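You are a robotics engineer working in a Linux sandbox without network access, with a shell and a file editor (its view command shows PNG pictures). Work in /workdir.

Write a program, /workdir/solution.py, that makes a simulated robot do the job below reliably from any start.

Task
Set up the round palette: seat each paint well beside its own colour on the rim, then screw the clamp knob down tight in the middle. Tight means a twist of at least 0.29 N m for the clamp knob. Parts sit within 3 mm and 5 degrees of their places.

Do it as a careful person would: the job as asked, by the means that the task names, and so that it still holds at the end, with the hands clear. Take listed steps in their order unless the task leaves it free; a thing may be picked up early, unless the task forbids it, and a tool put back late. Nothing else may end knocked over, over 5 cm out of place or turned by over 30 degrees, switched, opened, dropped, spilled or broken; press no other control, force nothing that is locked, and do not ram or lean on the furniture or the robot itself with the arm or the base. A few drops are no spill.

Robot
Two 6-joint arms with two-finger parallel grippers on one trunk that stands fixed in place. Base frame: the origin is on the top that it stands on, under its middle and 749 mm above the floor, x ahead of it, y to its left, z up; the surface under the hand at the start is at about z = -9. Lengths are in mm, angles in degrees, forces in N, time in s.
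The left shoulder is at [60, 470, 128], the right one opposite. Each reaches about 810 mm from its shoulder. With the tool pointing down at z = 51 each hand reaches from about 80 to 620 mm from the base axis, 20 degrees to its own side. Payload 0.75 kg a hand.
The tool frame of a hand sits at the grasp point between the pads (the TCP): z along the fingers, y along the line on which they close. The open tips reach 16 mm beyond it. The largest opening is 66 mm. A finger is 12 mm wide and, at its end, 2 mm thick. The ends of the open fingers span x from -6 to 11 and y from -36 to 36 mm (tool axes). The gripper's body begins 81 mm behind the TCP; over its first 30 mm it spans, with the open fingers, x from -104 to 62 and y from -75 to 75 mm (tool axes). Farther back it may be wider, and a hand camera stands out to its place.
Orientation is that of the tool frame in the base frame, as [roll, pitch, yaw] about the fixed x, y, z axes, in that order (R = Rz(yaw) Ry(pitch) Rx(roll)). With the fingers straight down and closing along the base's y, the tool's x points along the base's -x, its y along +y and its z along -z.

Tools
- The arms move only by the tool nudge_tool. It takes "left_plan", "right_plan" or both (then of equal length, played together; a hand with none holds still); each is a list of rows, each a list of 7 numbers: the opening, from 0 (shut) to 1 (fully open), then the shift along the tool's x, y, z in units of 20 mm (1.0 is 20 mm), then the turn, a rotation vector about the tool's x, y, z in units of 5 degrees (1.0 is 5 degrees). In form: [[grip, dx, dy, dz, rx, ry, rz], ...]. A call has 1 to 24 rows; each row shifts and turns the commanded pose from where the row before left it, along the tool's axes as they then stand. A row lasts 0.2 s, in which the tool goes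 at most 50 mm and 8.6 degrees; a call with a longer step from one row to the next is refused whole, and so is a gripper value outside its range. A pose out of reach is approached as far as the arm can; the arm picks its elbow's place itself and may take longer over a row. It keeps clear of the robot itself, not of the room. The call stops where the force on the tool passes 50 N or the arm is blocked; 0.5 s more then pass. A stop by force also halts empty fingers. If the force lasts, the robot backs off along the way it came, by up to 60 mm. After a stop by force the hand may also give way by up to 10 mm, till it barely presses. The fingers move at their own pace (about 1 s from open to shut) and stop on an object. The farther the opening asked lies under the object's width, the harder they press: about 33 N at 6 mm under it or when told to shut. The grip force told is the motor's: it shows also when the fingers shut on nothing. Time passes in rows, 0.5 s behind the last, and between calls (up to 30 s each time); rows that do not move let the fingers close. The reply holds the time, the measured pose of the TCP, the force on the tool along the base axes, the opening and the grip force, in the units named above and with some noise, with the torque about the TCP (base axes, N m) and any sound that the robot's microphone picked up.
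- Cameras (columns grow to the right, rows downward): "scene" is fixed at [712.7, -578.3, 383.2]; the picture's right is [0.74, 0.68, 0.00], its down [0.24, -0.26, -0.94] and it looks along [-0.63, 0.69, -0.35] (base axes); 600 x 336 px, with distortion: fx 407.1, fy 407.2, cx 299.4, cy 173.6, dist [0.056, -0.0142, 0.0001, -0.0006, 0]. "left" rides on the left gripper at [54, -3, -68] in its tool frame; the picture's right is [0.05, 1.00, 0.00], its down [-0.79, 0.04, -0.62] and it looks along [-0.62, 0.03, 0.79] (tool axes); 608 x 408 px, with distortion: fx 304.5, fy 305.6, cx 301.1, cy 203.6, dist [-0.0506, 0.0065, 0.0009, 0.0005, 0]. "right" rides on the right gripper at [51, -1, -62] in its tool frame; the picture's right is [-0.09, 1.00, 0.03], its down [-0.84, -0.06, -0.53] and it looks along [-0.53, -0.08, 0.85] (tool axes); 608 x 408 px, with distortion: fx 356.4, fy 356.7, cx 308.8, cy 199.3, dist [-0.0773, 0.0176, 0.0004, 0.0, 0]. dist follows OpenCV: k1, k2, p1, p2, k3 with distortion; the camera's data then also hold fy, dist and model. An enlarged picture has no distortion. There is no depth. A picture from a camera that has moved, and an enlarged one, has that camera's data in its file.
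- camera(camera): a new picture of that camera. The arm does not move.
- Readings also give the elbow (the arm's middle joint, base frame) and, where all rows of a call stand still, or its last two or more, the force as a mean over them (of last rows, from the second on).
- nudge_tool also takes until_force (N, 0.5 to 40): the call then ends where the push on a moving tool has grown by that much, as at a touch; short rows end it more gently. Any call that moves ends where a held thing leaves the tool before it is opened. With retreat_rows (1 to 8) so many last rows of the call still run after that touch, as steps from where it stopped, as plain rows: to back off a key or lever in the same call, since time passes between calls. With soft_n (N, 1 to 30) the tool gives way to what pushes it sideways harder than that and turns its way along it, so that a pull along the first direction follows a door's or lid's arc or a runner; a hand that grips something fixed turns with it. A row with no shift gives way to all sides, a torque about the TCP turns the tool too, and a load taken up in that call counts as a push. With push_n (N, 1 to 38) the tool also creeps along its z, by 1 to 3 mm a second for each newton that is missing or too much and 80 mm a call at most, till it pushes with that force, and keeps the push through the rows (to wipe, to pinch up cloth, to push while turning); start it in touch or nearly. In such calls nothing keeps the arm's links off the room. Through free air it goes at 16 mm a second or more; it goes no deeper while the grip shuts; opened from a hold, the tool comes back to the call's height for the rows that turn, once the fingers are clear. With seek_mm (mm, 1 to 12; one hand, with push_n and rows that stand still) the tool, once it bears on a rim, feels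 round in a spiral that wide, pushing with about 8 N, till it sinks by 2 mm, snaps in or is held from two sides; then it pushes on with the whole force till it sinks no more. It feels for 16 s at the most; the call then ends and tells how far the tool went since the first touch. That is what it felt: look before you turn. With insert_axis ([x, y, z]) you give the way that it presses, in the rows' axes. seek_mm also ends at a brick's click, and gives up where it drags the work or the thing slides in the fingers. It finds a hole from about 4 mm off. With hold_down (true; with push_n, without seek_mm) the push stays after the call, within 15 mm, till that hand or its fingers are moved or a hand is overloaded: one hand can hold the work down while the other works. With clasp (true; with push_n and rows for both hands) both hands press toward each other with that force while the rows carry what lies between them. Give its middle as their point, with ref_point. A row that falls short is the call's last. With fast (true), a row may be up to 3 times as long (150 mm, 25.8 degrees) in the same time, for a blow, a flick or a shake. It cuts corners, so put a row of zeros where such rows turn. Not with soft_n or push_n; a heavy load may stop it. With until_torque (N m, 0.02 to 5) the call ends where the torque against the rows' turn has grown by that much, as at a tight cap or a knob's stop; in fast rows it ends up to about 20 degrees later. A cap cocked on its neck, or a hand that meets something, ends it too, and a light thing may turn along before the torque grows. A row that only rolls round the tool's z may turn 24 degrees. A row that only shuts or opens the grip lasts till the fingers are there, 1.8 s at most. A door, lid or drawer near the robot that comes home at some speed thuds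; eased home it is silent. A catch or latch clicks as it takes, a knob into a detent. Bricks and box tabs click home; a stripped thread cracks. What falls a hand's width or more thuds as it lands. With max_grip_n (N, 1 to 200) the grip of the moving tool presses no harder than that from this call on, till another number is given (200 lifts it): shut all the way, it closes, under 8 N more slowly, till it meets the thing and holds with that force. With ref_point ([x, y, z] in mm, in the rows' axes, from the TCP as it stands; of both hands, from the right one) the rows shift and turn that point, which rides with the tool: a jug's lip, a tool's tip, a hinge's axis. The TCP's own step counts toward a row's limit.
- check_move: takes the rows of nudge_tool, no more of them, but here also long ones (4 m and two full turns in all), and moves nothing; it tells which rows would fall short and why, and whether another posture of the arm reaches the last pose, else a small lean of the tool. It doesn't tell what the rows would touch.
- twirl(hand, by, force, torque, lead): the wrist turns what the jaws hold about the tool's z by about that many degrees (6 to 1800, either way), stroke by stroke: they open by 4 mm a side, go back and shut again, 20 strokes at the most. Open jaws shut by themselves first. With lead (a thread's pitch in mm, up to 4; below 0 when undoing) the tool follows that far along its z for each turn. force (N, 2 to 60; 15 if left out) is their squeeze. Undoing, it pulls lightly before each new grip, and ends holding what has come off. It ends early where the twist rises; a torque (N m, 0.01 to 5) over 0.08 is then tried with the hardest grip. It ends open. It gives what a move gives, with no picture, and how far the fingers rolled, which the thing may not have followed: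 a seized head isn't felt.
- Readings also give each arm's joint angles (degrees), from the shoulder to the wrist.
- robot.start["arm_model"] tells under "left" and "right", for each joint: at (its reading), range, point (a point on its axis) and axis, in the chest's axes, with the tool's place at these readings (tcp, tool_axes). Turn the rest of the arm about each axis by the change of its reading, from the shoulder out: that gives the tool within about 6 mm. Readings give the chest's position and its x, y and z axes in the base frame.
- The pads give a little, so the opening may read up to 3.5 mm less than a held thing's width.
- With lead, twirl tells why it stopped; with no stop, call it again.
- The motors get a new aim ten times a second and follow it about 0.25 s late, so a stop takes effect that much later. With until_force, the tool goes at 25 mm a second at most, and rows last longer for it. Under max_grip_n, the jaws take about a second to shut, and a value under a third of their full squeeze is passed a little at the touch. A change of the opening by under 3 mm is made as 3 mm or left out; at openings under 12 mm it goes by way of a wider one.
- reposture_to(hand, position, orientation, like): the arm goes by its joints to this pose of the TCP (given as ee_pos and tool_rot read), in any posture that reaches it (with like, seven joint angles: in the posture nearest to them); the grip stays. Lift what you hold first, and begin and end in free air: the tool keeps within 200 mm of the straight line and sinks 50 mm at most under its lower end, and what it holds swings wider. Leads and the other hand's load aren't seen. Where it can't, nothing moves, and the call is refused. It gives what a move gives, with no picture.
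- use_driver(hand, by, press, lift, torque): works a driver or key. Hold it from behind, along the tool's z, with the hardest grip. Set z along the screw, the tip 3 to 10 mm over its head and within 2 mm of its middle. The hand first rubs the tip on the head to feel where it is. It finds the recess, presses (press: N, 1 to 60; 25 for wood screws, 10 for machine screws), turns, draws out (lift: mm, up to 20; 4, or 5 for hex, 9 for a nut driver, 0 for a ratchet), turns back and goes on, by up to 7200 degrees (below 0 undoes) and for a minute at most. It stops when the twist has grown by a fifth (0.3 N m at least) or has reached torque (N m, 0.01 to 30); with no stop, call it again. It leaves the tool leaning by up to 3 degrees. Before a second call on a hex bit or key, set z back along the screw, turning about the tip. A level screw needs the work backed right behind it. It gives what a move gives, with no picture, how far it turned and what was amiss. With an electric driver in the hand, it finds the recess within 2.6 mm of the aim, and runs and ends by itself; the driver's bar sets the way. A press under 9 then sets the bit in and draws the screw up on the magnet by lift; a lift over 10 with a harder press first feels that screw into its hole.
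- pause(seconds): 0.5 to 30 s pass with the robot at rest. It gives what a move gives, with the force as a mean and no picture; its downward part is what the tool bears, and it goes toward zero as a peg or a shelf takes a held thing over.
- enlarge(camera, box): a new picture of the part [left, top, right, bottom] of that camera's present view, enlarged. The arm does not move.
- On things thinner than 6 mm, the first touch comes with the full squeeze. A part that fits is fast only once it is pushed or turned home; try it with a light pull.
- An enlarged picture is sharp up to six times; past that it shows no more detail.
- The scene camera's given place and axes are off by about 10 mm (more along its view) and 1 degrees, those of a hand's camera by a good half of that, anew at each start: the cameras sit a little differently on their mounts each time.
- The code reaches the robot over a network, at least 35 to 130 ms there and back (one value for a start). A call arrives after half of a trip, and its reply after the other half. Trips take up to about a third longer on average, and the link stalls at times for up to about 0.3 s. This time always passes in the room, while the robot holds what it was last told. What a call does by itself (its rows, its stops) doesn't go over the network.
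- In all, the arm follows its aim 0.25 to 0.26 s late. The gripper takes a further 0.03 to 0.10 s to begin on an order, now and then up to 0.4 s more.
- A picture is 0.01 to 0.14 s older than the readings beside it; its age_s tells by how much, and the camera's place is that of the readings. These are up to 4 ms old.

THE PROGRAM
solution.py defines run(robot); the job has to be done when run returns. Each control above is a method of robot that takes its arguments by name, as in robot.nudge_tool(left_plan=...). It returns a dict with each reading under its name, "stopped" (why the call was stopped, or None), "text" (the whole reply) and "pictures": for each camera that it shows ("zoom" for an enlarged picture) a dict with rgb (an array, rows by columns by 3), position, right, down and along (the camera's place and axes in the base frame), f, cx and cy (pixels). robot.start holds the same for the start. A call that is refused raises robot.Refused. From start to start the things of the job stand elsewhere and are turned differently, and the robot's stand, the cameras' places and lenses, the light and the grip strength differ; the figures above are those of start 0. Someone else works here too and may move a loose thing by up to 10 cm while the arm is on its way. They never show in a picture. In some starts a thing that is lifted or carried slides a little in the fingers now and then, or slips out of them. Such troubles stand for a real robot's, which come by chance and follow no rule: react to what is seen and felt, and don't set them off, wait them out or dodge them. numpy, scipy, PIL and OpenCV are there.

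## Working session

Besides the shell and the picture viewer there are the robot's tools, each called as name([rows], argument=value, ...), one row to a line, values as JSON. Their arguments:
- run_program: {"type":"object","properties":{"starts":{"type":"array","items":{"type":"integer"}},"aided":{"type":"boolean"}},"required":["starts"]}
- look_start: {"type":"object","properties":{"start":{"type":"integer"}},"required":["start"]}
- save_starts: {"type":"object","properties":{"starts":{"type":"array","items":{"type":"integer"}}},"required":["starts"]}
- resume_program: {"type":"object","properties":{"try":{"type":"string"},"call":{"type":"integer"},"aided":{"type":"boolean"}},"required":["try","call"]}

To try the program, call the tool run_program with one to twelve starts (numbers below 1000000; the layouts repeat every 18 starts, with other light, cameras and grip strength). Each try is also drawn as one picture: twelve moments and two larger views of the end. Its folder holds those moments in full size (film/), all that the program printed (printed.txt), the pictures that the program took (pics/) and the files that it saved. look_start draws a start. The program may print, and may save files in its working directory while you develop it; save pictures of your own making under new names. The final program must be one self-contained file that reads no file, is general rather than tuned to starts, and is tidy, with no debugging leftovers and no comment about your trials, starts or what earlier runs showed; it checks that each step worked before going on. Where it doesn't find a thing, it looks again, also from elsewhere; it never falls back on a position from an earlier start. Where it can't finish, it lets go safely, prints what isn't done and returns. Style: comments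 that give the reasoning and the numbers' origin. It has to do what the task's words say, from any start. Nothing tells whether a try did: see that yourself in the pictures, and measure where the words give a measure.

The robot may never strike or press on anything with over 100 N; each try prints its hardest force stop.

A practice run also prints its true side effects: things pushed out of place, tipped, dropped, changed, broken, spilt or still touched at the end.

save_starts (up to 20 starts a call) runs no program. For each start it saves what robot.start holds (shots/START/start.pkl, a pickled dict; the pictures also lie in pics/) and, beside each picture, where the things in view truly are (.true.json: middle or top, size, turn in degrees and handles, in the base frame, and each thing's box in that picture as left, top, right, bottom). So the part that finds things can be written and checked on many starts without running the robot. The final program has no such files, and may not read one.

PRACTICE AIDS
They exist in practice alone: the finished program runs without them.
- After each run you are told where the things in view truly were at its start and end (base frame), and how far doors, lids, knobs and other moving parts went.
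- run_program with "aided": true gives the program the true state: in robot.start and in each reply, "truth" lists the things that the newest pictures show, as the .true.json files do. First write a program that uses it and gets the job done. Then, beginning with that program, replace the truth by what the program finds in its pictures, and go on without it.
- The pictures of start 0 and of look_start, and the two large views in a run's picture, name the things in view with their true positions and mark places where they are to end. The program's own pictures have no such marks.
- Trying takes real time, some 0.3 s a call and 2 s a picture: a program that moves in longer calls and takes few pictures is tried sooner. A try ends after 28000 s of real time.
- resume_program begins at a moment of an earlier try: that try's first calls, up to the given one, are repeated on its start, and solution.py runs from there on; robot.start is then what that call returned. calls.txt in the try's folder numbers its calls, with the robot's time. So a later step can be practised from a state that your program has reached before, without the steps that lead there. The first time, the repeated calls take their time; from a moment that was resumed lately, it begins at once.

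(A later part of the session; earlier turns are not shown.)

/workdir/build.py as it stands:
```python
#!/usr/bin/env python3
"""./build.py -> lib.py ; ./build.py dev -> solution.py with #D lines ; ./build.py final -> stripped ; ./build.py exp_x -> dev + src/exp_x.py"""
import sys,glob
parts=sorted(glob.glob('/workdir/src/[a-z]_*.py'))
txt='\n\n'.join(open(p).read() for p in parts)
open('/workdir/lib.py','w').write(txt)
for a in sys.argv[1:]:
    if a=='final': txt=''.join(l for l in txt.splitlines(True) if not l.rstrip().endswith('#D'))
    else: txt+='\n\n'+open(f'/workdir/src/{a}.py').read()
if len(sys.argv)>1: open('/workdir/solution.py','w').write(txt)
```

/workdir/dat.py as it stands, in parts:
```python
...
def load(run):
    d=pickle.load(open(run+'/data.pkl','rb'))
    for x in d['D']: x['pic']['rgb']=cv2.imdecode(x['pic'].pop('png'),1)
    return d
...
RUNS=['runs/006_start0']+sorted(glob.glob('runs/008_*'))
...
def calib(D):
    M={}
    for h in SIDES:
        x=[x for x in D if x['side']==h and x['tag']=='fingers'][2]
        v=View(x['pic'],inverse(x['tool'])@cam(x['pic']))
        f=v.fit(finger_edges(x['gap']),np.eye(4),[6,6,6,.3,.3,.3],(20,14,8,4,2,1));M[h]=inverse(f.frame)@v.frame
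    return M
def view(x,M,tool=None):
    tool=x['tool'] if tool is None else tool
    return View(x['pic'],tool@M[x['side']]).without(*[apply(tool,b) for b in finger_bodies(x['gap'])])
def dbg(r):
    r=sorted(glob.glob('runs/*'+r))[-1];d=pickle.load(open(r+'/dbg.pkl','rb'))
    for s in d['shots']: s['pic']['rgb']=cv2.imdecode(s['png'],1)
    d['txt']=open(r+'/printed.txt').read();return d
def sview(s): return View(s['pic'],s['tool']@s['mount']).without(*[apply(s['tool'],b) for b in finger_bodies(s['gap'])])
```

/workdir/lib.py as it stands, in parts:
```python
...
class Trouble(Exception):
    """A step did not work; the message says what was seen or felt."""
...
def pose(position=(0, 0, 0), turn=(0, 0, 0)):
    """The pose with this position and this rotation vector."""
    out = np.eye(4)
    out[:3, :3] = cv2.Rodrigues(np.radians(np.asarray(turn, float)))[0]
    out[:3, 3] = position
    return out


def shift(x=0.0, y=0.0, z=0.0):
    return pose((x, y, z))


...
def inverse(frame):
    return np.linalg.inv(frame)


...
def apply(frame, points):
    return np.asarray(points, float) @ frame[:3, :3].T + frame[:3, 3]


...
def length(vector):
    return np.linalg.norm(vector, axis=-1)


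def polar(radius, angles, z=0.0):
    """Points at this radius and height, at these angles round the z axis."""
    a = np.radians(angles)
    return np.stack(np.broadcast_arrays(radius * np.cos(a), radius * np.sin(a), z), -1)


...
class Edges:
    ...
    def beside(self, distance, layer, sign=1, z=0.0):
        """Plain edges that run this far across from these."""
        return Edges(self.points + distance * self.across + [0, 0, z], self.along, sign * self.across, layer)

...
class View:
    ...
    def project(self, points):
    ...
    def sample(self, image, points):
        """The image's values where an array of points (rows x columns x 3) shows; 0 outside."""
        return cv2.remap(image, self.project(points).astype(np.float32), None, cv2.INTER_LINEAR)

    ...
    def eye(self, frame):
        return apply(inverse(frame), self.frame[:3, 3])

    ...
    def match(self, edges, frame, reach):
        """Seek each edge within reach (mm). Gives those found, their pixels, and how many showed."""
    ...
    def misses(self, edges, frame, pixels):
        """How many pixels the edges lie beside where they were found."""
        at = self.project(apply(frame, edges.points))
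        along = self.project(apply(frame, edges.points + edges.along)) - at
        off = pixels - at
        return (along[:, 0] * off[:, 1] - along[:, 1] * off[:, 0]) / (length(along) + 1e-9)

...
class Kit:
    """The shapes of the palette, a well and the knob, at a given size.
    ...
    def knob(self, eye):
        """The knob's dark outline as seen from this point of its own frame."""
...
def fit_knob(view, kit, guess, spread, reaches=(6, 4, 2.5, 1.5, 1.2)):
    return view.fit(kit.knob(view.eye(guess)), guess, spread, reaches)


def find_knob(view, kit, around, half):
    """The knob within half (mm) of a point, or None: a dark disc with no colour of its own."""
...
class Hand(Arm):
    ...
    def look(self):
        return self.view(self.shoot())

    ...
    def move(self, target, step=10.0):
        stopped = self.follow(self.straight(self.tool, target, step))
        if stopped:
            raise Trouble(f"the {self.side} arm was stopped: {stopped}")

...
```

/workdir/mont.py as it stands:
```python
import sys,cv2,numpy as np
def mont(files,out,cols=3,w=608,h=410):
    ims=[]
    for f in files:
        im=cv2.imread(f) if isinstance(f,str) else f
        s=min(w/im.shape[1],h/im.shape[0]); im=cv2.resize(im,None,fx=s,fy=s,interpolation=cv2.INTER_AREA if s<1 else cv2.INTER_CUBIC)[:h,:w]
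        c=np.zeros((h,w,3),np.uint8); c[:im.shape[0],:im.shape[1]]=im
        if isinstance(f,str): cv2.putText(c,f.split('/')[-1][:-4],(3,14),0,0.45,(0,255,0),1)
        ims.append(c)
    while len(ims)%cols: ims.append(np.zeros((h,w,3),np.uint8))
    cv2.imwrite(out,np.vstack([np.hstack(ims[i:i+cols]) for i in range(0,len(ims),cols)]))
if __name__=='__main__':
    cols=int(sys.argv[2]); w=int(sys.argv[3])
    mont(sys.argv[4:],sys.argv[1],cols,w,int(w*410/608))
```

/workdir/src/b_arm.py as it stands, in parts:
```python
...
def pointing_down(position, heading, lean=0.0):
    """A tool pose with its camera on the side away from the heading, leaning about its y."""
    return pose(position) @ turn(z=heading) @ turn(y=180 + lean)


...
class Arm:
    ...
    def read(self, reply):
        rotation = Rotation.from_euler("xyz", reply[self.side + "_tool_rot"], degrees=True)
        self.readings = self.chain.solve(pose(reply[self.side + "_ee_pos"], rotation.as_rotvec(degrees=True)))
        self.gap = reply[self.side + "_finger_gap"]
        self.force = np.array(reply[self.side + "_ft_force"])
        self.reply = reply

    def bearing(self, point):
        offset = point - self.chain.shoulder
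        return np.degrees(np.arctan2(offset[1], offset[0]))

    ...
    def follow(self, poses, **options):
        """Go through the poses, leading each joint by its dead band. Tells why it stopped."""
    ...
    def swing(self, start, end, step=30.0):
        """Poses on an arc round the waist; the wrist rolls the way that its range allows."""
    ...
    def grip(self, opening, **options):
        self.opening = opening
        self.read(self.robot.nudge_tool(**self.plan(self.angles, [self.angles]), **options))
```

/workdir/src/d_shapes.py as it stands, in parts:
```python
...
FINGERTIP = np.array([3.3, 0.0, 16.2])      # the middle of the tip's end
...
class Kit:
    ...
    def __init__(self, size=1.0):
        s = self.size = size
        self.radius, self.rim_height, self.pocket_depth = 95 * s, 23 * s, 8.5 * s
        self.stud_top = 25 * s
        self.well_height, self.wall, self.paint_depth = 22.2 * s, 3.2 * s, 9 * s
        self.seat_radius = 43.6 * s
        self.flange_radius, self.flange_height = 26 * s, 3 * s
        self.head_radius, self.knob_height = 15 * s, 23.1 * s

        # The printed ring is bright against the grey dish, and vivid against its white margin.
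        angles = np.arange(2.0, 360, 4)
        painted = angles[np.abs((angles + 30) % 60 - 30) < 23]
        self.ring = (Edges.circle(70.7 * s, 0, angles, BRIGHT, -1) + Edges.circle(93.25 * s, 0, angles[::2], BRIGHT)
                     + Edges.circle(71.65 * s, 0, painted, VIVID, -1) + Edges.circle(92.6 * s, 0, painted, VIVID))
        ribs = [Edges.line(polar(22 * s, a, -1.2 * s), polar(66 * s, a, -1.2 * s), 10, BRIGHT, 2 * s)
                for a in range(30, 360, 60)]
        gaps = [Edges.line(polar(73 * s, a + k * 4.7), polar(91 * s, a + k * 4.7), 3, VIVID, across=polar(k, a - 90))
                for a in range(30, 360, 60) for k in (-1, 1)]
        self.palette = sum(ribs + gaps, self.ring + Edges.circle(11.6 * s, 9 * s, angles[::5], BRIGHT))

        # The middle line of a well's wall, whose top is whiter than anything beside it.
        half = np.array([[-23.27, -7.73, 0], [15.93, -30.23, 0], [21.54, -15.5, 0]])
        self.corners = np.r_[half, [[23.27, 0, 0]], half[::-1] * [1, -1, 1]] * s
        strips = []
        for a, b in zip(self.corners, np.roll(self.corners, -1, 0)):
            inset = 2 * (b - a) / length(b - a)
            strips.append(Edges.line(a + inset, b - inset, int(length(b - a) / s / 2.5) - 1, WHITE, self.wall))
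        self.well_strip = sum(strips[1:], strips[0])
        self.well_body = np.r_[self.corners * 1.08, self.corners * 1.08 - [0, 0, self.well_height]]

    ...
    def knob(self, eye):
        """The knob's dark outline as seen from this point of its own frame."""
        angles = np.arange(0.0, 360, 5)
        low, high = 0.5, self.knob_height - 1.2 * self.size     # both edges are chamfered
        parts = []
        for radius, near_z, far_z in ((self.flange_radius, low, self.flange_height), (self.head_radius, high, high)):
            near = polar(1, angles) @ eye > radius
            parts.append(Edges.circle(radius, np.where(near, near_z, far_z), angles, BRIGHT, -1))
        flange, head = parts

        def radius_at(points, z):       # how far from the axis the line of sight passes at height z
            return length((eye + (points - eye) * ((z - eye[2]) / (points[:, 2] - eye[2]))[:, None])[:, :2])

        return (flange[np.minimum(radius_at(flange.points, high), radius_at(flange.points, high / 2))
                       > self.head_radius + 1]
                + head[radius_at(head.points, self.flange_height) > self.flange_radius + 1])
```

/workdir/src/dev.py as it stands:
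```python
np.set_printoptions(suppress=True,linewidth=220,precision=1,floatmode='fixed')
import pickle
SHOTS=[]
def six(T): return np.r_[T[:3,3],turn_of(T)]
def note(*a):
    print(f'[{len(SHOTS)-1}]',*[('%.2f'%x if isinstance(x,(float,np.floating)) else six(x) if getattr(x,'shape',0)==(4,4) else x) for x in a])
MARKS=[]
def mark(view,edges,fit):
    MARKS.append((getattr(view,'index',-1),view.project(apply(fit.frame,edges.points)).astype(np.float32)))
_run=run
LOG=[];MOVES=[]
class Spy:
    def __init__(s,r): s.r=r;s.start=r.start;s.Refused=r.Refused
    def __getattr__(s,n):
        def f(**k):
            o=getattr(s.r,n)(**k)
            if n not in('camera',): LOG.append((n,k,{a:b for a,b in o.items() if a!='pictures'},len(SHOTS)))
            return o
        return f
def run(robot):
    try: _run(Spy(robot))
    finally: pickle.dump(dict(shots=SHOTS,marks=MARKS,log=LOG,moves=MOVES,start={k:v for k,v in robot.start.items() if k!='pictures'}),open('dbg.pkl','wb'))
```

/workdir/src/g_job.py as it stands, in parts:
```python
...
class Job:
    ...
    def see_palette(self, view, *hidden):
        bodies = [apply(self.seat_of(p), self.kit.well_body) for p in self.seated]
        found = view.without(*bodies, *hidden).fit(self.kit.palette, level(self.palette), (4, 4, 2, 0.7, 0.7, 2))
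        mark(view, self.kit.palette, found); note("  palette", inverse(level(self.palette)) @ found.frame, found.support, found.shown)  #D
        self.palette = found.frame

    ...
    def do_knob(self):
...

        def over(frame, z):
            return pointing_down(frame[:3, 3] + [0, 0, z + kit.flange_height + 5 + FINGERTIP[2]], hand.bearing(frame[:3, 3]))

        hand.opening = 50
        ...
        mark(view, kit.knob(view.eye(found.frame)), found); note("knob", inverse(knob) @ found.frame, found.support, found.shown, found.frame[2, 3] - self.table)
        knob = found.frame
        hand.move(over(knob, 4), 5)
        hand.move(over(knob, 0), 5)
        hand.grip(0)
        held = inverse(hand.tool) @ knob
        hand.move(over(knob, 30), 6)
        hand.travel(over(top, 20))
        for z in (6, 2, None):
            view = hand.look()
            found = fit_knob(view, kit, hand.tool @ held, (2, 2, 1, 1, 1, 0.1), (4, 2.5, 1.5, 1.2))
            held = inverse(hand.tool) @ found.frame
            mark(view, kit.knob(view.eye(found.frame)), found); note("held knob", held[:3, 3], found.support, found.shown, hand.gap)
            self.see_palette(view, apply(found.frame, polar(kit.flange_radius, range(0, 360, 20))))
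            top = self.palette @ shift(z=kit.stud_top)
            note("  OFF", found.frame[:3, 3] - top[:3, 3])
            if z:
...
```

resume_program(try="014_start0", call=275, aided=true)

```text
start 0: the program ran to its end; ended at 518 s after 91 calls; force stops 0; side effects: the hand isn't clear of wheel knob; picture: runs/015_start0/film.png
truly, at the start (base frame, mm): round palette middle [266.0, 30.0, 15.0], turned -66.0 degrees; scarlet paint well middle [229.0, -157.0, 8.0], turned -90.0 degrees; gamboge paint well middle [318.0, -206.0, 8.0], turned 156.0 degrees; lemon yellow paint well middle [501.0, -93.0, 2.0], turned -92.0 degrees; phthalo blue paint well middle [206.0, 241.0, 8.0], turned 118.0 degrees; ultramarine paint well middle [260.0, 355.0, 8.0], turned 80.0 degrees; permanent rose paint well middle [353.0, 254.0, 8.0], turned 9.0 degrees; clamp knob middle [224.0, -239.0, 9.0], turned 128.0 degrees; knob tray middle [307.0, -181.0, -2.0], turned -78.0 degrees; well tray middle [266.0, 299.0, -2.0], turned -77.0 degrees
truly, at the end (base frame, mm): round palette middle [251.0, 51.0, 15.0], turned -79.0 degrees; scarlet paint well middle [293.0, 37.0, 18.0], turned -108.0 degrees; gamboge paint well middle [260.0, 8.0, 18.0], turned -169.0 degrees; lemon yellow paint well middle [219.0, 23.0, 18.0], turned 131.0 degrees; phthalo blue paint well middle [210.0, 64.0, 18.0], turned 71.0 degrees; ultramarine paint well middle [243.0, 94.0, 18.0], turned 12.0 degrees; permanent rose paint well middle [284.0, 80.0, 18.0], turned -49.0 degrees; clamp knob middle [251.0, 51.0, 40.0], turned 114.0 degrees; knob tray middle [307.0, -181.0, -2.0], turned -78.0 degrees; well tray middle [266.0, 299.0, -2.0], turned -77.0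 degrees
rot: [178.6, -2.2, 23.0]
right_ft_force: [-2.9, -5.0, 25.3]
right_mean force: [-1.41, -2.08, 15.45]
right_wrist_torque: [-0.79, 0.26, 0.06]
right_finger_gap: 27.4
right_grasp_force: 33.0
right_joint angles: [70.5, 42.7, 0.0, 58.2, -2.7, 78.6, -131.9]
right_elbow: [142.0, -236.8, 307.9]
right joints allow a turn about the tool's z of: [300.0, -40.0]
chest position: [0.1, -0.1, 128.1]
chest axes: [[1.0, 0.0, 0.0002], [0.0, 1.0, 0.0], [-0.0002, 0.0, 1.0]]
[250.2, 39.3, 51.7] 4.6 0.4 27.4 23.0 [0.24, 0.03, -0.07] -81 99
[250.6, 39.2, 51.6] 9.5 0.5 27.4 21.9 [0.2, 0.09, 0.07] -81 95
[250.9, 39.2, 51.3] 14.2 0.8 27.4 22.9 [0.13, 0.08, 0.05] -81 92
[251.9, 39.0, 51.1] 19.6 0.4 27.4 21.3 [0.19, -0.14, 0.13] -81 89
[253.2, 38.2, 51.0] 24.6 0.4 27.0 21.5 [0.19, 0.09, 0.2] -81 89
[254.2, 37.6, 50.7] 29.4 0.6 26.3 21.3 [0.19, 0.14, 0.08] -81 88
[255.2, 37.2, 50.4] 34.2 0.8 26.3 22.1 [0.28, 0.04, 0.1] -81 87
[256.1, 36.3, 50.3] 39.2 0.8 25.9 22.4 [0.43, 0.17, 0.26] -81 86
[256.6, 35.2, 50.2] 44.1 0.9 25.5 24.0 [0.37, 0.29, 0.05] -81 84
[257.3, 34.0, 49.9] 49.2 0.8 24.4 24.2 [0.32, 0.28, 0.15] -81 83
[258.4, 32.7, 49.7] 54.2 0.8 22.9 23.2 [0.39, 0.13, 0.4] -81 85
[259.3, 32.0, 49.8] 59.2 0.8 21.8 25.6 [0.34, 0.28, 0.16] -81 86
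[259.9, 31.6, 49.5] 64.4 0.6 19.6 24.1 [0.34, 0.29, 0.27] -81 88
[260.5, 30.9, 49.8] 69.2 0.8 17.8 26.4 [0.25, 0.28, 0.24] -81 90
[260.9, 31.4, 49.6] 74.3 0.7 14.8 22.3 [0.29, 0.21, 0.26] -81 92
[261.1, 31.3, 49.4] 79.1 0.9 11.8 22.8 [0.25, 0.31, 0.31] -81 95
[263.5, 34.8, 46.9] 84.5 0.5 0.0 0.2 [0.02, -0.03, -0.02] -79 99 stopped in row 3 (right hand): the held thing left the tool; the commanded pose is now the measured one
[263.8, 34.3, 47.0] 88.6 1.4 0.0 1.9 [0.18, 0.15, 0.09] -79 100
[263.8, 33.7, 47.2] 93.7 1.3 0.0 -0.6 [0.15, 0.1, 0.12] -79 101
[263.6, 32.7, 47.1] 99.0 1.0 0.0 4.7 [0.17, 0.15, 0.16] -79 102
[263.6, 32.0, 47.1] 103.4 1.6 0.0 5.3 [0.23, 0.18, 0.14] -79 103
[263.5, 31.3, 47.1] 108.4 1.6 0.0 3.1 [0.18, 0.18, 0.15] -79 105
[263.5, 30.8, 47.3] 113.6 1.4 0.0 6.8 [0.2, 0.23, 0.19] -79 107
[263.4, 30.3, 47.3] 118.5 1.5 0.0 5.9 [0.2, 0.23, 0.18] -79 109
[263.3, 30.1, 47.1] 123.3 1.7 0.0 6.0 [0.14, 0.2, 0.18] -79 111
[264.6, 32.0, 47.8] 128.7 1.3 0.0 -0.5 [0.07, 0.08, 0.09] -79 113
[264.9, 32.7, 48.1] 133.7 1.3 0.0 -1.1 [0.12, 0.1, 0.1] -79 113
[265.4, 33.8, 48.1] 139.0 1.0 0.0 1.4 [0.08, 0.08, 0.09] -79 114
[265.6, 34.3, 48.0] 143.6 1.4 0.0 0.9 [0.12, 0.09, 0.08] -79 114
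[264.5, 33.2, 48.3] 148.6 1.4 0.0 0.3 [0.1, 0.12, 0.11] -79 114
```

```bash
cd /workdir
python3 - <<'E'
from dat import *
L=[]
for r in RUNS:
    D=load(r)['D'];M=calib(D)
    for x in D:
        t=x['truth']['clamp knob'];v=view(x,M);K=Kit(x['truth']['round palette']['size'][0]/190)
        d=v.frame[:3,3]-t['centre']
        if length(d)<300 and d[2]/length(d)<0.75 and v.sample(v.clear,(polar(30,np.arange(0,360,20))+t['centre'])[None]).all():
            u=v.project(np.array(t['centre']));h=int(45*v.focal[0]/length(d))
            L.append((length(d),cv2.getRectSubPix(x['pic']['rgb'][...,::-1].copy(),(2*h,2*h),tuple(u))))
L=[l[1] for l in sorted(L,key=lambda l:l[0])][:8]
d=dbg('012_start0')
for i in (75,81): L.append(d['shots'][i]['pic']['rgb'][40:340,180:480,::-1])
mont.mont([(255*(l/255.)**.6).astype(np.uint8) for l in L],'/tmp/m.png',5,280,280)
E
```

```text
(no output)
```

View /tmp/m.png

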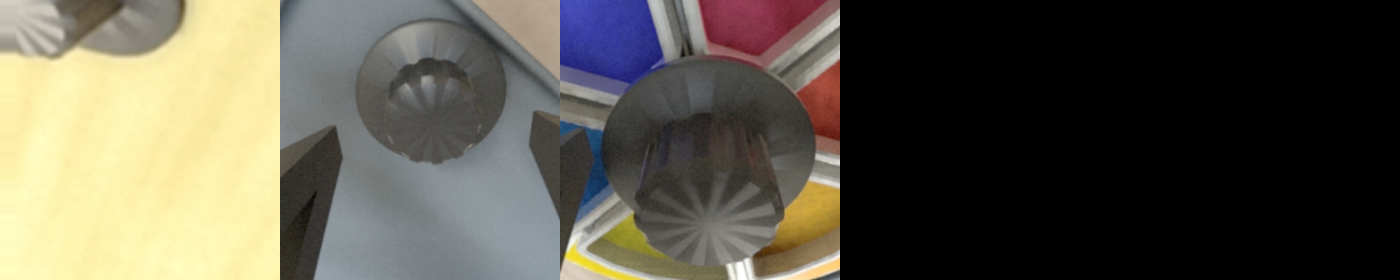

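```bash
cd /workdir && python3 - <<'E'
from dat import *
L=pickle.load(open('layouts.pkl','rb'))
print(np.mean([np.array(T['clamp knob']['size'])/T['round palette']['size'][0]*190 for T in L.values()],0))
for r in RUNS:
    D=load(r)['D'];M=calib(D);F=[]
    for x in D:
        if 'clamp' in x['tag']:
            t=x['truth']['clamp knob'];v=view(x,M);K=Kit(x['truth']['round palette']['size'][0]/190)
            f=find_knob(v,K,np.array(t['centre'])-[0,0,12],100)
            if not f: continue
            f=fit_knob(v,K,f.frame,(10,10,20,3,3,.1),(2,1.5,1.2))
            e=K.knob(v.eye(f.frame));h=e[e.points[:,2]>10];off=np.nan
            if len(h.points)>3:
                g,px,_=v.match(h,f.frame,2);m=v.misses(g,f.frame,px);off=np.median(m/(m-v.misses(g.beside(1,0),f.frame,px)))
            F.append((v.frame[:3,3],f.frame[:3,3]-v.frame[:3,3],off))
    if len(F)==2: print(r[-7:],length(F[0][0]-F[1][0])/length(F[0][1]-F[1][1]),F[0][2],F[1][2])
E
```

```text
[52.03 52.03 23.05]
_start0 1.0062042786756893 nan nan
start13 1.003070082690612 nan nan
start14 1.0038099632421833 nan nan
start17 0.9997888637048349 nan nan
start21 0.9983196974400422 nan nan
start25 0.9953175795091008 nan nan
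start34 1.0006513875857035 nan nan
_start9 0.9980145376087535 nan nan
```

```bash
cd /workdir && python3 - <<'E'
s=open('/workdir/src/d_shapes.py').read()
s=s.replace("95 * s, 23 * s, 8.5 * s","95 * s, 24.7 * s, 8.7 * s").replace("self.stud_top = 25 * s","self.stud_top = 23.4 * s")
s=s.replace("26 * s, 3 * s","26 * s, 7 * s").replace("(self.flange_radius, low, self.flange_height)","(self.flange_radius, low, 2.5)").replace("radius_at(head.points, self.flange_height)","radius_at(head.points, 2.5)")
open('/workdir/src/d_shapes.py','w').write(s)
s=open('/workdir/src/g_job.py').read()
s=s.replace('''        def over(frame, z):
            return pointing_down(frame[:3, 3] + [0, 0, z + kit.flange_height + 5 + FINGERTIP[2]], hand.bearing(frame[:3, 3]))
''','''        def over(frame, z, roll=0):
            return pointing_down(frame[:3, 3] + [0, 0, z + kit.flange_height + 3 + FINGERTIP[2]], hand.bearing(frame[:3, 3]) - roll) @ shift(-2)
''')
a=s.index("        for z in (6, 2, None):");b=s.index("\n\ndef run(robot)")
s=s[:a]+'''
        def check(name):
            nonlocal held, top
            view = hand.look()
            found = fit_knob(view, kit, hand.tool @ held, (2, 2, 2, 1, 1, 0.1), (4, 2.5, 1.5, 1.2))
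            held = inverse(hand.tool) @ found.frame
            mark(view, kit.knob(view.eye(found.frame)), found)
            self.see_palette(view, apply(found.frame, polar(kit.flange_radius, range(0, 360, 20))))
            top = self.palette @ shift(z=kit.stud_top)
            note("K", name, "off", found.frame[:3, 3] - top[:3, 3], "held", held[:3, 3], found.support, hand.force, hand.reply[hand.side + "_wrist_torque"][2], *[(*map(int, t["centre"]), int(t["yaw"]), t["tilt"]) for t in hand.reply["truth"] if t["name"] in ("clamp knob", "round palette")], (hand.reply["stopped"] or "")[:55])

        def to(x, y, z):
            hand.move(pose(top[:3, 3] + [x, y, z] - (hand.tool @ held)[:3, 3]) @ hand.tool, 3)

        check("high")
        for x in (4, 3, -2, 1, 0):
            to(x, 0, 12)
            to(x, 0, 6)
            to(x, 0, 2)
            check(f"over {x}")
            to(x, 0, -5)
            check("down")
        roll = 0
        for stroke in range(14):
            here = pose(np.r_[top[:2, 3], (hand.tool @ held)[2, 3]])
            start = hand.tool
            stopped = hand.follow([here @ pose((0, 0, -a * 1.25 / 360), (0, 0, -a)) @ inverse(here) @ start for a in np.arange(7.5, 150 - roll, 7.5)], until_torque=0.12)
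            check("turned")
            here = pose(np.r_[top[:2, 3], (hand.tool @ held)[2, 3]])
            hand.grip(42)
            hand.move(shift(z=4) @ hand.tool)
            roll = -150
            hand.follow(hand.swing(hand.tool, over(here, 5, roll)))
            hand.move(over(here, -2 if stopped else 0, roll))
            hand.grip(0)
            held = inverse(hand.tool) @ here
            check("gripped")
            if stopped:
                raise Trouble("end")
'''+s[b:]
open('/workdir/src/g_job.py','w').write(s)
s=open('/workdir/src/dev.py').read()
s=s.replace("    print(f'[{len","    print(file=OUT,flush=True,*[f'[{len").replace("}]',*[('%.2f'","}]']+[('%.2f'").replace("SHOTS=[]","SHOTS=[];OUT=open('notes.txt','w')")
s=s.replace("    try: _run(Spy(robot))\n","    try: _run(Spy(robot))\n    except Trouble as e: print(e)\n")
open('/workdir/src/dev.py','w').write(s)
E
sed -i "s#open(r+'/printed.txt').read()#open(r+'/printed.txt').read()+''.join(open(f).read() for f in glob.glob(r+'/notes.txt'))#" dat.py
./build.py dev; python3 -c "import solution;solution.note(1,2.)"; cat notes.txt
```

```text
[-1] 1 2.00
```

run_program(starts=[0], aided=true)

```text
start 0: the program ran to its end; ended at 485 s after 343 calls; force stops 0; side effects: wheel knob is still touched; picture: runs/016_start0/film.png
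truly, at the start (base frame, mm): round palette middle [266.0, 30.0, 15.0], turned -66.0 degrees; scarlet paint well middle [229.0, -157.0, 8.0], turned -90.0 degrees; gamboge paint well middle [318.0, -206.0, 8.0], turned 156.0 degrees; lemon yellow paint well middle [501.0, -93.0, 2.0], turned -92.0 degrees; phthalo blue paint well middle [206.0, 241.0, 8.0], turned 118.0 degrees; ultramarine paint well middle [260.0, 355.0, 8.0], turned 80.0 degrees; permanent rose paint well middle [353.0, 254.0, 8.0], turned 9.0 degrees; clamp knob middle [224.0, -239.0, 9.0], turned 128.0 degrees; knob tray middle [307.0, -181.0, -2.0], turned -78.0 degrees; well tray middle [266.0, 299.0, -2.0], turned -77.0 degrees
truly, at the end (base frame, mm): round palette middle [265.0, 27.0, 15.0], turned -67.0 degrees; scarlet paint well middle [307.0, 22.0, 18.0], turned -96.0 degrees; gamboge paint well middle [282.0, -12.0, 18.0], turned -156.0 degrees; lemon yellow paint well middle [239.0, -7.0, 18.0], turned 143.0 degrees; phthalo blue paint well middle [221.0, 31.0, 18.0], turned 84.0 degrees; ultramarine paint well middle [247.0, 67.0, 18.0], turned 23.0 degrees; permanent rose paint well middle [290.0, 62.0, 18.0], turned -37.0 degrees; clamp knob middle [265.0, 27.0, 40.0], turned 106.0 degrees; knob tray middle [307.0, -181.0, -2.0], turned -78.0 degrees; well tray middle [266.0, 299.0, -2.0], turned -77.0 degrees
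end
```

```bash
cd /workdir && grep -E " K |END" runs/016_start0/notes.txt; tail -2 runs/016_start0/calls.txt
```

```text
[28]   END [-0.0 -0.2 -0.4  0.2 -0.3  0.2] 0.96
[37]   END [-0.3  0.2 -0.3  0.5  0.1  0.2] 0.96
[46]   END [-0.8 -0.1 -0.1  0.3  0.2  0.2] 0.97
[55]   END [ 0.1  0.1 -1.1  0.4 -0.4  0.1] 0.94
[64]   END [-0.1  0.2 -1.0  0.0 -0.2 -0.5] 0.94
[73]   END [-0.4 -0.2 -0.8 -0.1  0.0 -0.5] 0.97
[76] K high off [ 2.2 -0.9 15.6] held [ 1.1  0.0 24.2] 0.93 [ -5.1 -13.0  -1.1] 0.06 (266, 30, 15, -66, 0) (268, 28, 67, 140, 1) 
[77] K over 4 off [4.1 1.0 2.9] held [ 1.1  0.1 24.2] 0.95 [-3.1 -5.5 -0.7] -0.12 (266, 30, 15, -66, 0) (270, 30, 54, 140, 1) 
[78] K down off [ 4.3 -0.6 -1.0] held [ 1.1  0.1 24.2] 0.95 [2.2 7.1 9.4] -0.10 (266, 30, 15, -66, 0) (270, 29, 50, 140, 1) 
[79] K over 3 off [3.3 1.2 7.0] held [ 1.1  0.1 24.3] 0.97 [3.4 6.4 1.5] 0.11 (266, 30, 15, -66, 0) (269, 30, 58, 140, 1) 
[80] K down off [ 2.6 -0.1 -1.0] held [ 1.0  0.1 24.2] 0.97 [ 2.3  5.1 13.5] 0.08 (266, 30, 15, -66, 0) (268, 29, 50, 140, 1) 
[81] K over -2 off [-1.8  0.3  5.0] held [ 1.0  0.1 24.3] 0.97 [1.7 0.2 2.0] 0.13 (266, 30, 15, -66, 0) (264, 29, 56, 140, 1) 
[82] K down off [-1.8  0.5 -1.0] held [ 1.0  0.1 24.1] 0.98 [ 3.0  6.6 10.9] 0.10 (266, 30, 15, -66, 0) (264, 29, 50, 140, 1) 
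[83] K over 1 off [ 1.4 -0.6  3.5] held [ 1.0  0.1 24.3] 0.95 [2.0 9.9 0.7] -0.09 (266, 30, 15, -66, 0) (267, 28, 55, 140, 1) 
[84] K down off [ 0.3  0.6 -3.6] held [ 0.8  0.2 24.4] 0.95 [ 2.1  5.2 10.1] 0.10 (266, 29, 15, -66, 0) (266, 29, 48, 140, 0) 
[85] K over 0 off [1.6 2.0 4.8] held [ 0.9  0.2 24.4] 0.95 [0.4 1.2 2.3] 0.07 (265, 27, 15, -66, 0) (266, 28, 56, 140, 0) 
[86] K down off [ 0.5  0.4 -3.6] held [ 0.7  0.2 24.4] 0.93 [ 7.1 13.4  2.7] 0.07 (265, 27, 15, -66, 0) (265, 27, 48, 140, 0) 
[87] K turned off [ 0.3 -1.2 -4.1] held [ 0.6  0.2 24.5] 0.95 [ 4.9 10.7  0.3] 0.12 (265, 27, 15, -66, 0) (265, 27, 47, -2, 0) 
[88] K gripped off [-1.6 -0.6 -4.6] held [ 0.7  0.1 26.7] 0.95 [2.0 4.6 6.1] -0.16 (265, 27, 15, -66, 0) (265, 27, 47, -2, 0) 
[89] K turned off [ 0.0 -1.2 -5.4] held [ 0.9  0.0 26.6] 0.92 [ 5.5 11.5  1.8] 0.15 (265, 27, 15, -66, 0) (265, 27, 46, 64, 0) 
[90] K gripped off [-1.4 -0.6 -5.5] held [-0.4  0.1 23.7] 0.90 [4.8 7.8 7.0] 0.07 (265, 27, 15, -66, 0) (265, 27, 46, 64, 0) 
[91] K turned off [ 0.2 -1.2 -6.2] held [-0.2  0.1 23.6] 0.93 [ 4.8 11.6 -2.8] 0.09 (265, 27, 15, -66, 0) (265, 27, 45, 132, 0) 
[92] K gripped off [-1.5 -0.7 -6.6] held [ 0.4  0.1 23.7] 0.97 [4.0 8.3 6.0] 0.10 (265, 27, 15, -66, 0) (265, 27, 45, 131, 0) 
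[93] K turned off [ 0.2 -1.0 -7.3] held [ 0.5  0.1 23.6] 0.97 [ 5.3 11.4 -0.5] 0.12 (265, 27, 15, -66, 0) (265, 27, 44, -161, 0) 
[94] K gripped off [-1.5 -0.6 -7.6] held [-1.0  0.1 25.9] 0.90 [-0.6 -1.8  1.4] -0.05 (265, 27, 15, -66, 0) (265, 27, 44, -161, 0) 
[95] K turned off [-0.1 -1.0 -8.4] held [-0.7  0.0 25.7] 0.94 [ 5.1 11.5  0.5] 0.14 (265, 27, 15, -66, 0) (265, 27, 43, -93, 0) 
[96] K gripped off [-1.6 -0.5 -8.7] held [-0.1  0.1 25.4] 0.90 [-2.4 -6.1  0.6] -0.02 (265, 27, 15, -66, 0) (265, 27, 43, -93, 0) 
[97] K turned off [ 0.1 -1.2 -9.4] held [ 0.1  0.1 25.2] 0.97 [ 5.6 12.6  0.8] 0.11 (265, 27, 15, -67, 0) (265, 27, 42, -26, 0) 
[98] K gripped off [-1.5 -0.7 -9.5] held [ 0.9  0.2 26.9] 0.89 [-0.5 -0.2  3.8] -0.09 (265, 27, 15, -67, 0) (265, 27, 42, -26, 0) 
[99] K turned off [  0.2  -1.3 -10.4] held [ 1.0  0.1 26.8] 0.92 [ 4.0 10.8  1.6] 0.07 (265, 27, 15, -67, 0) (265, 27, 41, 42, 0) 
[100] K gripped off [ -1.6  -0.5 -10.8] held [-1.3  0.1 29.2] 0.95 [-2.3 -9.5  0.1] -0.09 (265, 27, 15, -67, 0) (265, 27, 41, 43, 0) 
[101] K turned off [ -0.0  -1.1 -11.5] held [-1.2 -0.0 29.0] 0.94 [ 0.1  1.8 -4.4] 0.21 (265, 27, 15, -67, 0) (265, 27, 40, 111, 0) 
[102] K gripped off [ -1.6  -0.6 -11.5] held [ 0.4  0.1 27.0] 0.95 [ 0.1 -1.7  1.6] -0.01 (265, 27, 15, -67, 0) (265, 27, 40, 111, 0) 
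[103] K turned off [  0.0  -1.3 -11.6] held [ 0.4  0.2 27.2] 0.94 [2.6 7.3 5.2] -0.42 (265, 27, 15, -67, 0) (265, 27, 40, 105, 0) stopped in row 3 (right hand): the torque grew by the a
[104] K gripped off [ -1.3  -1.2 -11.1] held [ 2.0  0.1 22.5] 1.00 [ 1.4 -0.9  3.0] 0.06 (265, 27, 15, -67, 0) (265, 27, 40, 106, 0) 
342 485.3 s nudge_tool
343 485.3 s camera
```

```bash
cd /workdir
cat > solution.py <<'E'
import numpy as np
def run(robot):
    N=lambda rows,**k:robot.nudge_tool(right_plan=rows,**k)
    o=N([[0]*7]*8,push_n=15);q0=o['right_joint angles'][6]
    for s in range(26):
        t=[]
        for k in range(3):
            o=N([[0,0,0,0,0,0,.2]]);t.append(o['right_wrist_torque'][2])
        print(o['right_ee_pos'],round(o['right_joint angles'][6]-q0,1),round(3*(s+1)+q0-o['right_joint angles'][6],1),o['right_finger_gap'],o['right_ft_force'][2],t,*[(int(t['yaw'])) for t in o['truth'] if t['name'] in('clamp knob','round palette')],*[l for l in o['text'].splitlines() if not l.startswith(('left','right','chest','time'))])
E
```

```text
(no output)
```

resume_program(try="016_start0", call=343, aided=true)

```text
start 0: the program ran to its end; ended at 547 s after 79 calls; force stops 0; side effects: wheel knob is still touched; picture: runs/017_start0/film.png
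truly, at the start (base frame, mm): round palette middle [266.0, 30.0, 15.0], turned -66.0 degrees; scarlet paint well middle [229.0, -157.0, 8.0], turned -90.0 degrees; gamboge paint well middle [318.0, -206.0, 8.0], turned 156.0 degrees; lemon yellow paint well middle [501.0, -93.0, 2.0], turned -92.0 degrees; phthalo blue paint well middle [206.0, 241.0, 8.0], turned 118.0 degrees; ultramarine paint well middle [260.0, 355.0, 8.0], turned 80.0 degrees; permanent rose paint well middle [353.0, 254.0, 8.0], turned 9.0 degrees; clamp knob middle [224.0, -239.0, 9.0], turned 128.0 degrees; knob tray middle [307.0, -181.0, -2.0], turned -78.0 degrees; well tray middle [266.0, 299.0, -2.0], turned -77.0 degrees
truly, at the end (base frame, mm): round palette middle [266.0, 27.0, 15.0], turned -68.0 degrees; scarlet paint well middle [309.0, 20.0, 18.0], turned -98.0 degrees; gamboge paint well middle [281.0, -14.0, 18.0], turned -158.0 degrees; lemon yellow paint well middle [239.0, -7.0, 18.0], turned 141.0 degrees; phthalo blue paint well middle [223.0, 34.0, 18.0], turned 82.0 degrees; ultramarine paint well middle [250.0, 67.0, 18.0], turned 22.0 degrees; permanent rose paint well middle [294.0, 60.0, 18.0], turned -38.0 degrees; clamp knob middle [266.0, 27.0, 40.0], turned 48.0 degrees; knob tray middle [307.0, -181.0, -2.0], turned -78.0 degrees; well tray middle [266.0, 299.0, -2.0], turned -77.0 degrees
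[261.7, 28.1, 47.1] 2.3 0.7 27.8 16.0 [0.17, 0.2, 0.24] -67 104
[261.6, 28.3, 47.1] 5.2 0.8 27.8 15.6 [0.14, 0.22, 0.25] -67 101
[261.5, 28.4, 47.1] 8.2 0.8 27.8 16.1 [0.07, 0.24, 0.1] -67 98
[261.4, 28.6, 47.1] 11.2 0.8 27.8 15.7 [0.27, 0.28, 0.29] -67 95
[261.4, 28.6, 47.2] 14.2 0.8 27.8 15.9 [0.22, 0.23, 0.24] -67 92
[261.3, 28.8, 47.2] 17.3 0.7 27.8 16.3 [0.54, 0.29, 0.29] -67 89
[261.3, 29.0, 47.2] 20.5 0.5 27.8 17.3 [0.2, 0.22, 0.49] -67 86
[261.2, 29.3, 47.1] 23.2 0.8 27.8 16.7 [0.15, 0.19, 0.39] -67 84
[261.3, 29.5, 47.1] 25.9 1.1 27.8 13.9 [0.41, 0.38, 0.33] -67 81
[261.3, 29.6, 47.1] 29.0 1.0 27.8 14.8 [0.38, 0.29, 0.58] -67 79
[261.3, 29.8, 47.2] 31.8 1.2 27.8 15.0 [0.38, 0.42, 0.54] -67 76
[261.4, 29.8, 46.9] 34.8 1.2 27.8 14.5 [0.6, 0.66, 0.35] -67 73
[261.4, 30.0, 46.9] 38.0 1.0 27.8 13.8 [0.57, 0.57, 0.46] -67 70
[261.7, 30.0, 46.9] 41.0 1.0 27.8 15.4 [0.26, 0.48, 0.44] -67 68
[262.3, 29.9, 47.4] 44.0 1.0 27.8 16.0 [0.44, 0.24, 0.33] -68 65
[263.1, 29.9, 47.2] 47.3 0.7 27.8 15.2 [0.32, 0.53, 0.43] -68 63
[263.4, 29.9, 47.3] 50.1 0.9 27.8 13.6 [0.33, 0.36, 0.6] -68 62
[263.6, 29.9, 47.3] 53.1 0.9 27.8 15.2 [0.4, 0.22, 0.5] -68 60
[264.0, 30.2, 47.2] 55.7 1.3 27.8 13.3 [0.54, 0.53, 0.56] -68 59
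[264.3, 30.2, 47.2] 59.1 0.9 27.8 14.5 [0.53, 0.66, 0.47] -68 57
[264.5, 30.2, 47.3] 62.5 0.5 27.8 14.9 [0.28, 0.29, 0.17] -68 54
[264.8, 30.1, 47.3] 65.4 0.6 27.8 12.9 [0.49, 0.61, 0.3] -68 53
[265.3, 29.9, 47.2] 68.1 0.9 27.8 11.7 [0.49, 0.4, 0.44] -68 52
[265.7, 29.7, 47.1] 71.1 0.9 28.1 14.7 [0.25, 0.52, 0.47] -68 50
[265.9, 29.4, 47.2] 74.2 0.8 28.1 16.5 [0.19, 0.25, 0.4] -68 49
[266.3, 29.0, 47.2] 77.2 0.8 28.1 15.8 [0.38, 0.49, 0.44] -68 48
```

```bash
cd /workdir && cat > solution.py <<'E'
import numpy as np
def run(robot):
    N=lambda rows,**k:robot.nudge_tool(right_plan=rows,**k)
    o=N([[0]*7]*8,push_n=20);q0=o['right_joint angles'][6]
    for s,T in enumerate([.15,.2,.25,.3,.3,.35,.4,.4,.45,.5,.55,.6,.7,.9]):
        N([[0,0,0,0,0,0,-.3]]);b=robot.pause(seconds=.5)['right_wrist_torque'][2]
        o=N([[0,0,0,0,0,0,.4]]*16,until_torque=T);t=o['right_wrist_torque'][2]
        print(T,o['right_ee_pos'],round(o['right_joint angles'][6]-q0,1),o['right_finger_gap'],o['right_ft_force'][2],b,t,*[(int(t['yaw'])) for t in o['truth'] if t['name'] in('clamp knob','round palette')],*[l[:45] for l in o['text'].splitlines() if not l.startswith(('left','right','chest','time'))])
E
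```

```text
(no output)
```

resume_program(try="016_start0", call=343, aided=true)

```text
start 0: the program ran to its end; ended at 549 s after 43 calls; force stops 0; side effects: wheel knob is still touched; picture: runs/018_start0/film.png
truly, at the start (base frame, mm): round palette middle [266.0, 30.0, 15.0], turned -66.0 degrees; scarlet paint well middle [229.0, -157.0, 8.0], turned -90.0 degrees; gamboge paint well middle [318.0, -206.0, 8.0], turned 156.0 degrees; lemon yellow paint well middle [501.0, -93.0, 2.0], turned -92.0 degrees; phthalo blue paint well middle [206.0, 241.0, 8.0], turned 118.0 degrees; ultramarine paint well middle [260.0, 355.0, 8.0], turned 80.0 degrees; permanent rose paint well middle [353.0, 254.0, 8.0], turned 9.0 degrees; clamp knob middle [224.0, -239.0, 9.0], turned 128.0 degrees; knob tray middle [307.0, -181.0, -2.0], turned -78.0 degrees; well tray middle [266.0, 299.0, -2.0], turned -77.0 degrees
truly, at the end (base frame, mm): round palette middle [275.0, 13.0, 15.0], turned -131.0 degrees; scarlet paint well middle [289.0, -28.0, 18.0], turned -161.0 degrees; gamboge paint well middle [246.0, -19.0, 18.0], turned 139.0 degrees; lemon yellow paint well middle [233.0, 22.0, 18.0], turned 79.0 degrees; phthalo blue paint well middle [262.0, 55.0, 18.0], turned 19.0 degrees; ultramarine paint well middle [304.0, 46.0, 18.0], turned -41.0 degrees; permanent rose paint well middle [318.0, 4.0, 18.0], turned -101.0 degrees; clamp knob middle [275.0, 13.0, 40.0], turned -5.0 degrees; knob tray middle [307.0, -181.0, -2.0], turned -78.0 degrees; well tray middle [266.0, 299.0, -2.0], turned -77.0 degrees
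0.15 [261.8, 28.1, 47.2] 1.1 27.8 -0.3 -0.12 -0.3 -67 105 stopped in row 4 (right hand): the torque gre
0.2 [261.8, 28.1, 47.2] 1.2 27.8 -1.2 -0.08 -0.32 -67 105 stopped in row 3 (right hand): the torque gre
0.25 [261.9, 28.1, 47.2] 2.0 27.8 -2.1 -0.11 -0.29 -67 104 stopped in row 4 (right hand): the torque gre
0.3 [261.8, 28.1, 47.2] 3.4 27.8 -1.1 -0.08 -0.28 -67 103 stopped in row 4 (right hand): the torque gre
0.3 [261.9, 28.1, 47.2] 4.3 27.8 -1.4 -0.1 -0.31 -67 102 stopped in row 4 (right hand): the torque gre
0.35 [261.9, 28.1, 47.2] 5.8 27.8 -0.6 -0.05 -0.22 -67 100 stopped in row 4 (right hand): the torque gre
0.4 [261.9, 28.1, 47.2] 7.5 27.8 -0.5 -0.05 -0.42 -67 99 stopped in row 4 (right hand): the torque gre
0.4 [261.9, 28.2, 47.2] 8.6 27.8 -0.1 -0.15 -0.3 -68 98 stopped in row 4 (right hand): the torque gre
0.45 [261.9, 28.1, 47.2] 9.7 27.8 0.0 -0.17 -0.39 -68 97 stopped in row 4 (right hand): the torque gre
0.5 [262.4, 28.2, 47.2] 25.0 27.8 0.8 -0.07 -0.13 -71 82 stopped in row 11 (right hand): the torque gr
0.55 [267.2, 24.4, 47.2] 53.6 27.8 -0.1 0.0 0.48 -89 55
0.6 [269.7, 23.0, 47.3] 61.7 27.8 -0.4 0.03 -0.3 -93 47 stopped in row 6 (right hand): the torque gre
0.7 [275.3, 16.5, 47.4] 90.3 27.8 5.7 0.05 0.39 -113 20
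0.9 [275.0, 19.1, 47.8] 120.7 27.8 -1.7 0.21 0.54 -131 -5
```

```bash
cd /workdir
cat > solution.py <<'E'
import numpy as np
def run(robot):
    N=lambda rows,**k:robot.nudge_tool(right_plan=rows,**k)
    for s in range(14):
        o=N([[0]*7]*8,push_n=18)
        t=[];x=[]
        for k in range(8):
            o=N([[0,0,0,0,0,0,.5]]);t.append(o['right_wrist_torque'][2]);x+=[l for l in o['text'].splitlines() if not l.startswith(('left','right','chest','time'))]
        print(o['right_ee_pos'],o['right_finger_gap'],o['right_ft_force'],t,round(np.mean(t[1:]),2),*[(int(t['yaw'])) for t in o['truth'] if t['name'] in('clamp knob','round palette')],*x)
        N([[0]*7]*8,push_n=1);N([[.55,0,0,0,0,0,0]]);N([[.55,0,0,-.4,0,0,0],[.55,0,0,0,0,0,0],[.55,0,0,0,0,0,-4],[.55,0,0,0,0,0,0],[.55,0,0,.35,0,0,0]]);N([[0]*7])
E
```

```text
(no output)
```

resume_program(try="016_start0", call=343, aided=true)

```text
start 0: the program ran to its end; ended at 695 s after 182 calls; force stops 0; side effects: wheel gamboge is still touched; wheel lemon is still touched; wheel knob is still touched; picture: runs/019_start0/film.png
truly, at the start (base frame, mm): round palette middle [266.0, 30.0, 15.0], turned -66.0 degrees; scarlet paint well middle [229.0, -157.0, 8.0], turned -90.0 degrees; gamboge paint well middle [318.0, -206.0, 8.0], turned 156.0 degrees; lemon yellow paint well middle [501.0, -93.0, 2.0], turned -92.0 degrees; phthalo blue paint well middle [206.0, 241.0, 8.0], turned 118.0 degrees; ultramarine paint well middle [260.0, 355.0, 8.0], turned 80.0 degrees; permanent rose paint well middle [353.0, 254.0, 8.0], turned 9.0 degrees; clamp knob middle [224.0, -239.0, 9.0], turned 128.0 degrees; knob tray middle [307.0, -181.0, -2.0], turned -78.0 degrees;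 well tray middle [266.0, 299.0, -2.0], turned -77.0 degrees
truly, at the end (base frame, mm): round palette middle [278.0, 52.0, 15.0], turned -100.0 degrees; scarlet paint well middle [311.0, 25.0, 18.0], turned -129.0 degrees; gamboge paint well middle [270.0, 10.0, 21.0], turned 170.0 degrees; lemon yellow paint well middle [238.0, 36.0, 18.0], turned 110.0 degrees; phthalo blue paint well middle [244.0, 80.0, 18.0], turned 50.0 degrees; ultramarine paint well middle [285.0, 95.0, 18.0], turned -9.0 degrees; permanent rose paint well middle [319.0, 68.0, 18.0], turned -70.0 degrees; clamp knob middle [278.0, 52.0, 40.0], turned 25.0 degrees; knob tray middle [307.0, -181.0, -2.0], turned -78.0 degrees; well tray middle [266.0, 299.0, -2.0], turned -77.0 degrees
[261.3, 29.0, 46.9] 27.8 [-3.7, -12.6, 18.1] [0.2, 0.33, 0.46, 0.46, 0.51, 0.6, 0.68, 0.65] 0.53 -67 89
[259.9, 30.1, 46.8] 27.8 [-1.7, -7.7, 16.2] [0.5, 0.42, 0.54, 0.6, 0.76, 0.9, 0.87, 0.83] 0.7 -67 72
[258.4, 29.3, 46.9] 27.8 [-2.4, -7.2, 16.4] [0.7, 0.88, 0.78, 0.73, 0.71, 0.7, 0.95, 0.81] 0.79 -68 57
[258.7, 30.2, 46.8] 27.4 [-1.9, -10.1, 16.6] [0.83, 0.85, 0.85, 0.81, 1.03, 0.94, 0.82, 1.12] 0.92 -73 42
[259.6, 31.1, 46.8] 27.8 [0.8, 2.0, 16.3] [0.86, 0.88, 1.05, 1.04, 0.97, 0.92, 1.01, 0.81] 0.95 -79 28
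[258.3, 31.0, 46.9] 26.3 [2.4, 1.9, 18.5] [0.81, 0.84, 0.98, 0.83, 0.63, 0.98, 0.91, 1.03] 0.89 -84 18
[255.4, 30.0, 47.0] 22.2 [-0.7, -0.8, 14.7] [0.2, 0.44, 0.47, 0.53, 0.54, 0.68, 0.73, 0.67] 0.58 -88 14
[256.4, 31.7, 46.9] 20.7 [-0.8, -2.2, 16.3] [0.67, 0.74, 0.84, 0.64, 0.92, 0.84, 0.94, 0.9] 0.83 -91 7
[254.2, 30.6, 46.9] 12.9 [-3.4, -4.8, 16.7] [0.3, 0.34, 0.58, 0.62, 0.69, 0.45, 0.24, 0.51] 0.49 -93 7
[253.3, 28.4, 47.0] 0.0 [-6.1, -18.4, 15.5] [0.02, -0.02, 0.04, 0.06, 0.13, 0.15, 0.13, 0.15] 0.09 -94 9
[253.9, 28.4, 46.9] 0.0 [-4.5, -13.4, 19.3] [0.02, 0.1, 0.1, 0.14, 0.2, 0.22, 0.18, 0.23] 0.17 -94 15
[253.8, 28.5, 46.9] 0.0 [-4.9, -15.7, 17.3] [-0.01, 0.05, 0.16, 0.26, 0.24, 0.2, 0.18, 0.19] 0.18 -94 18
[254.0, 28.2, 46.9] 0.0 [-4.0, -11.8, 18.3] [0.09, 0.19, 0.22, 0.19, 0.24, 0.18, 0.25, 0.17] 0.21 -94 21
[251.8, 29.3, 42.7] 0.0 [-5.4, -13.2, 16.7] [0.1, 0.09, 0.08, 0.08, 0.07, 0.06, 0.05, 0.12] 0.08 -96 22
```

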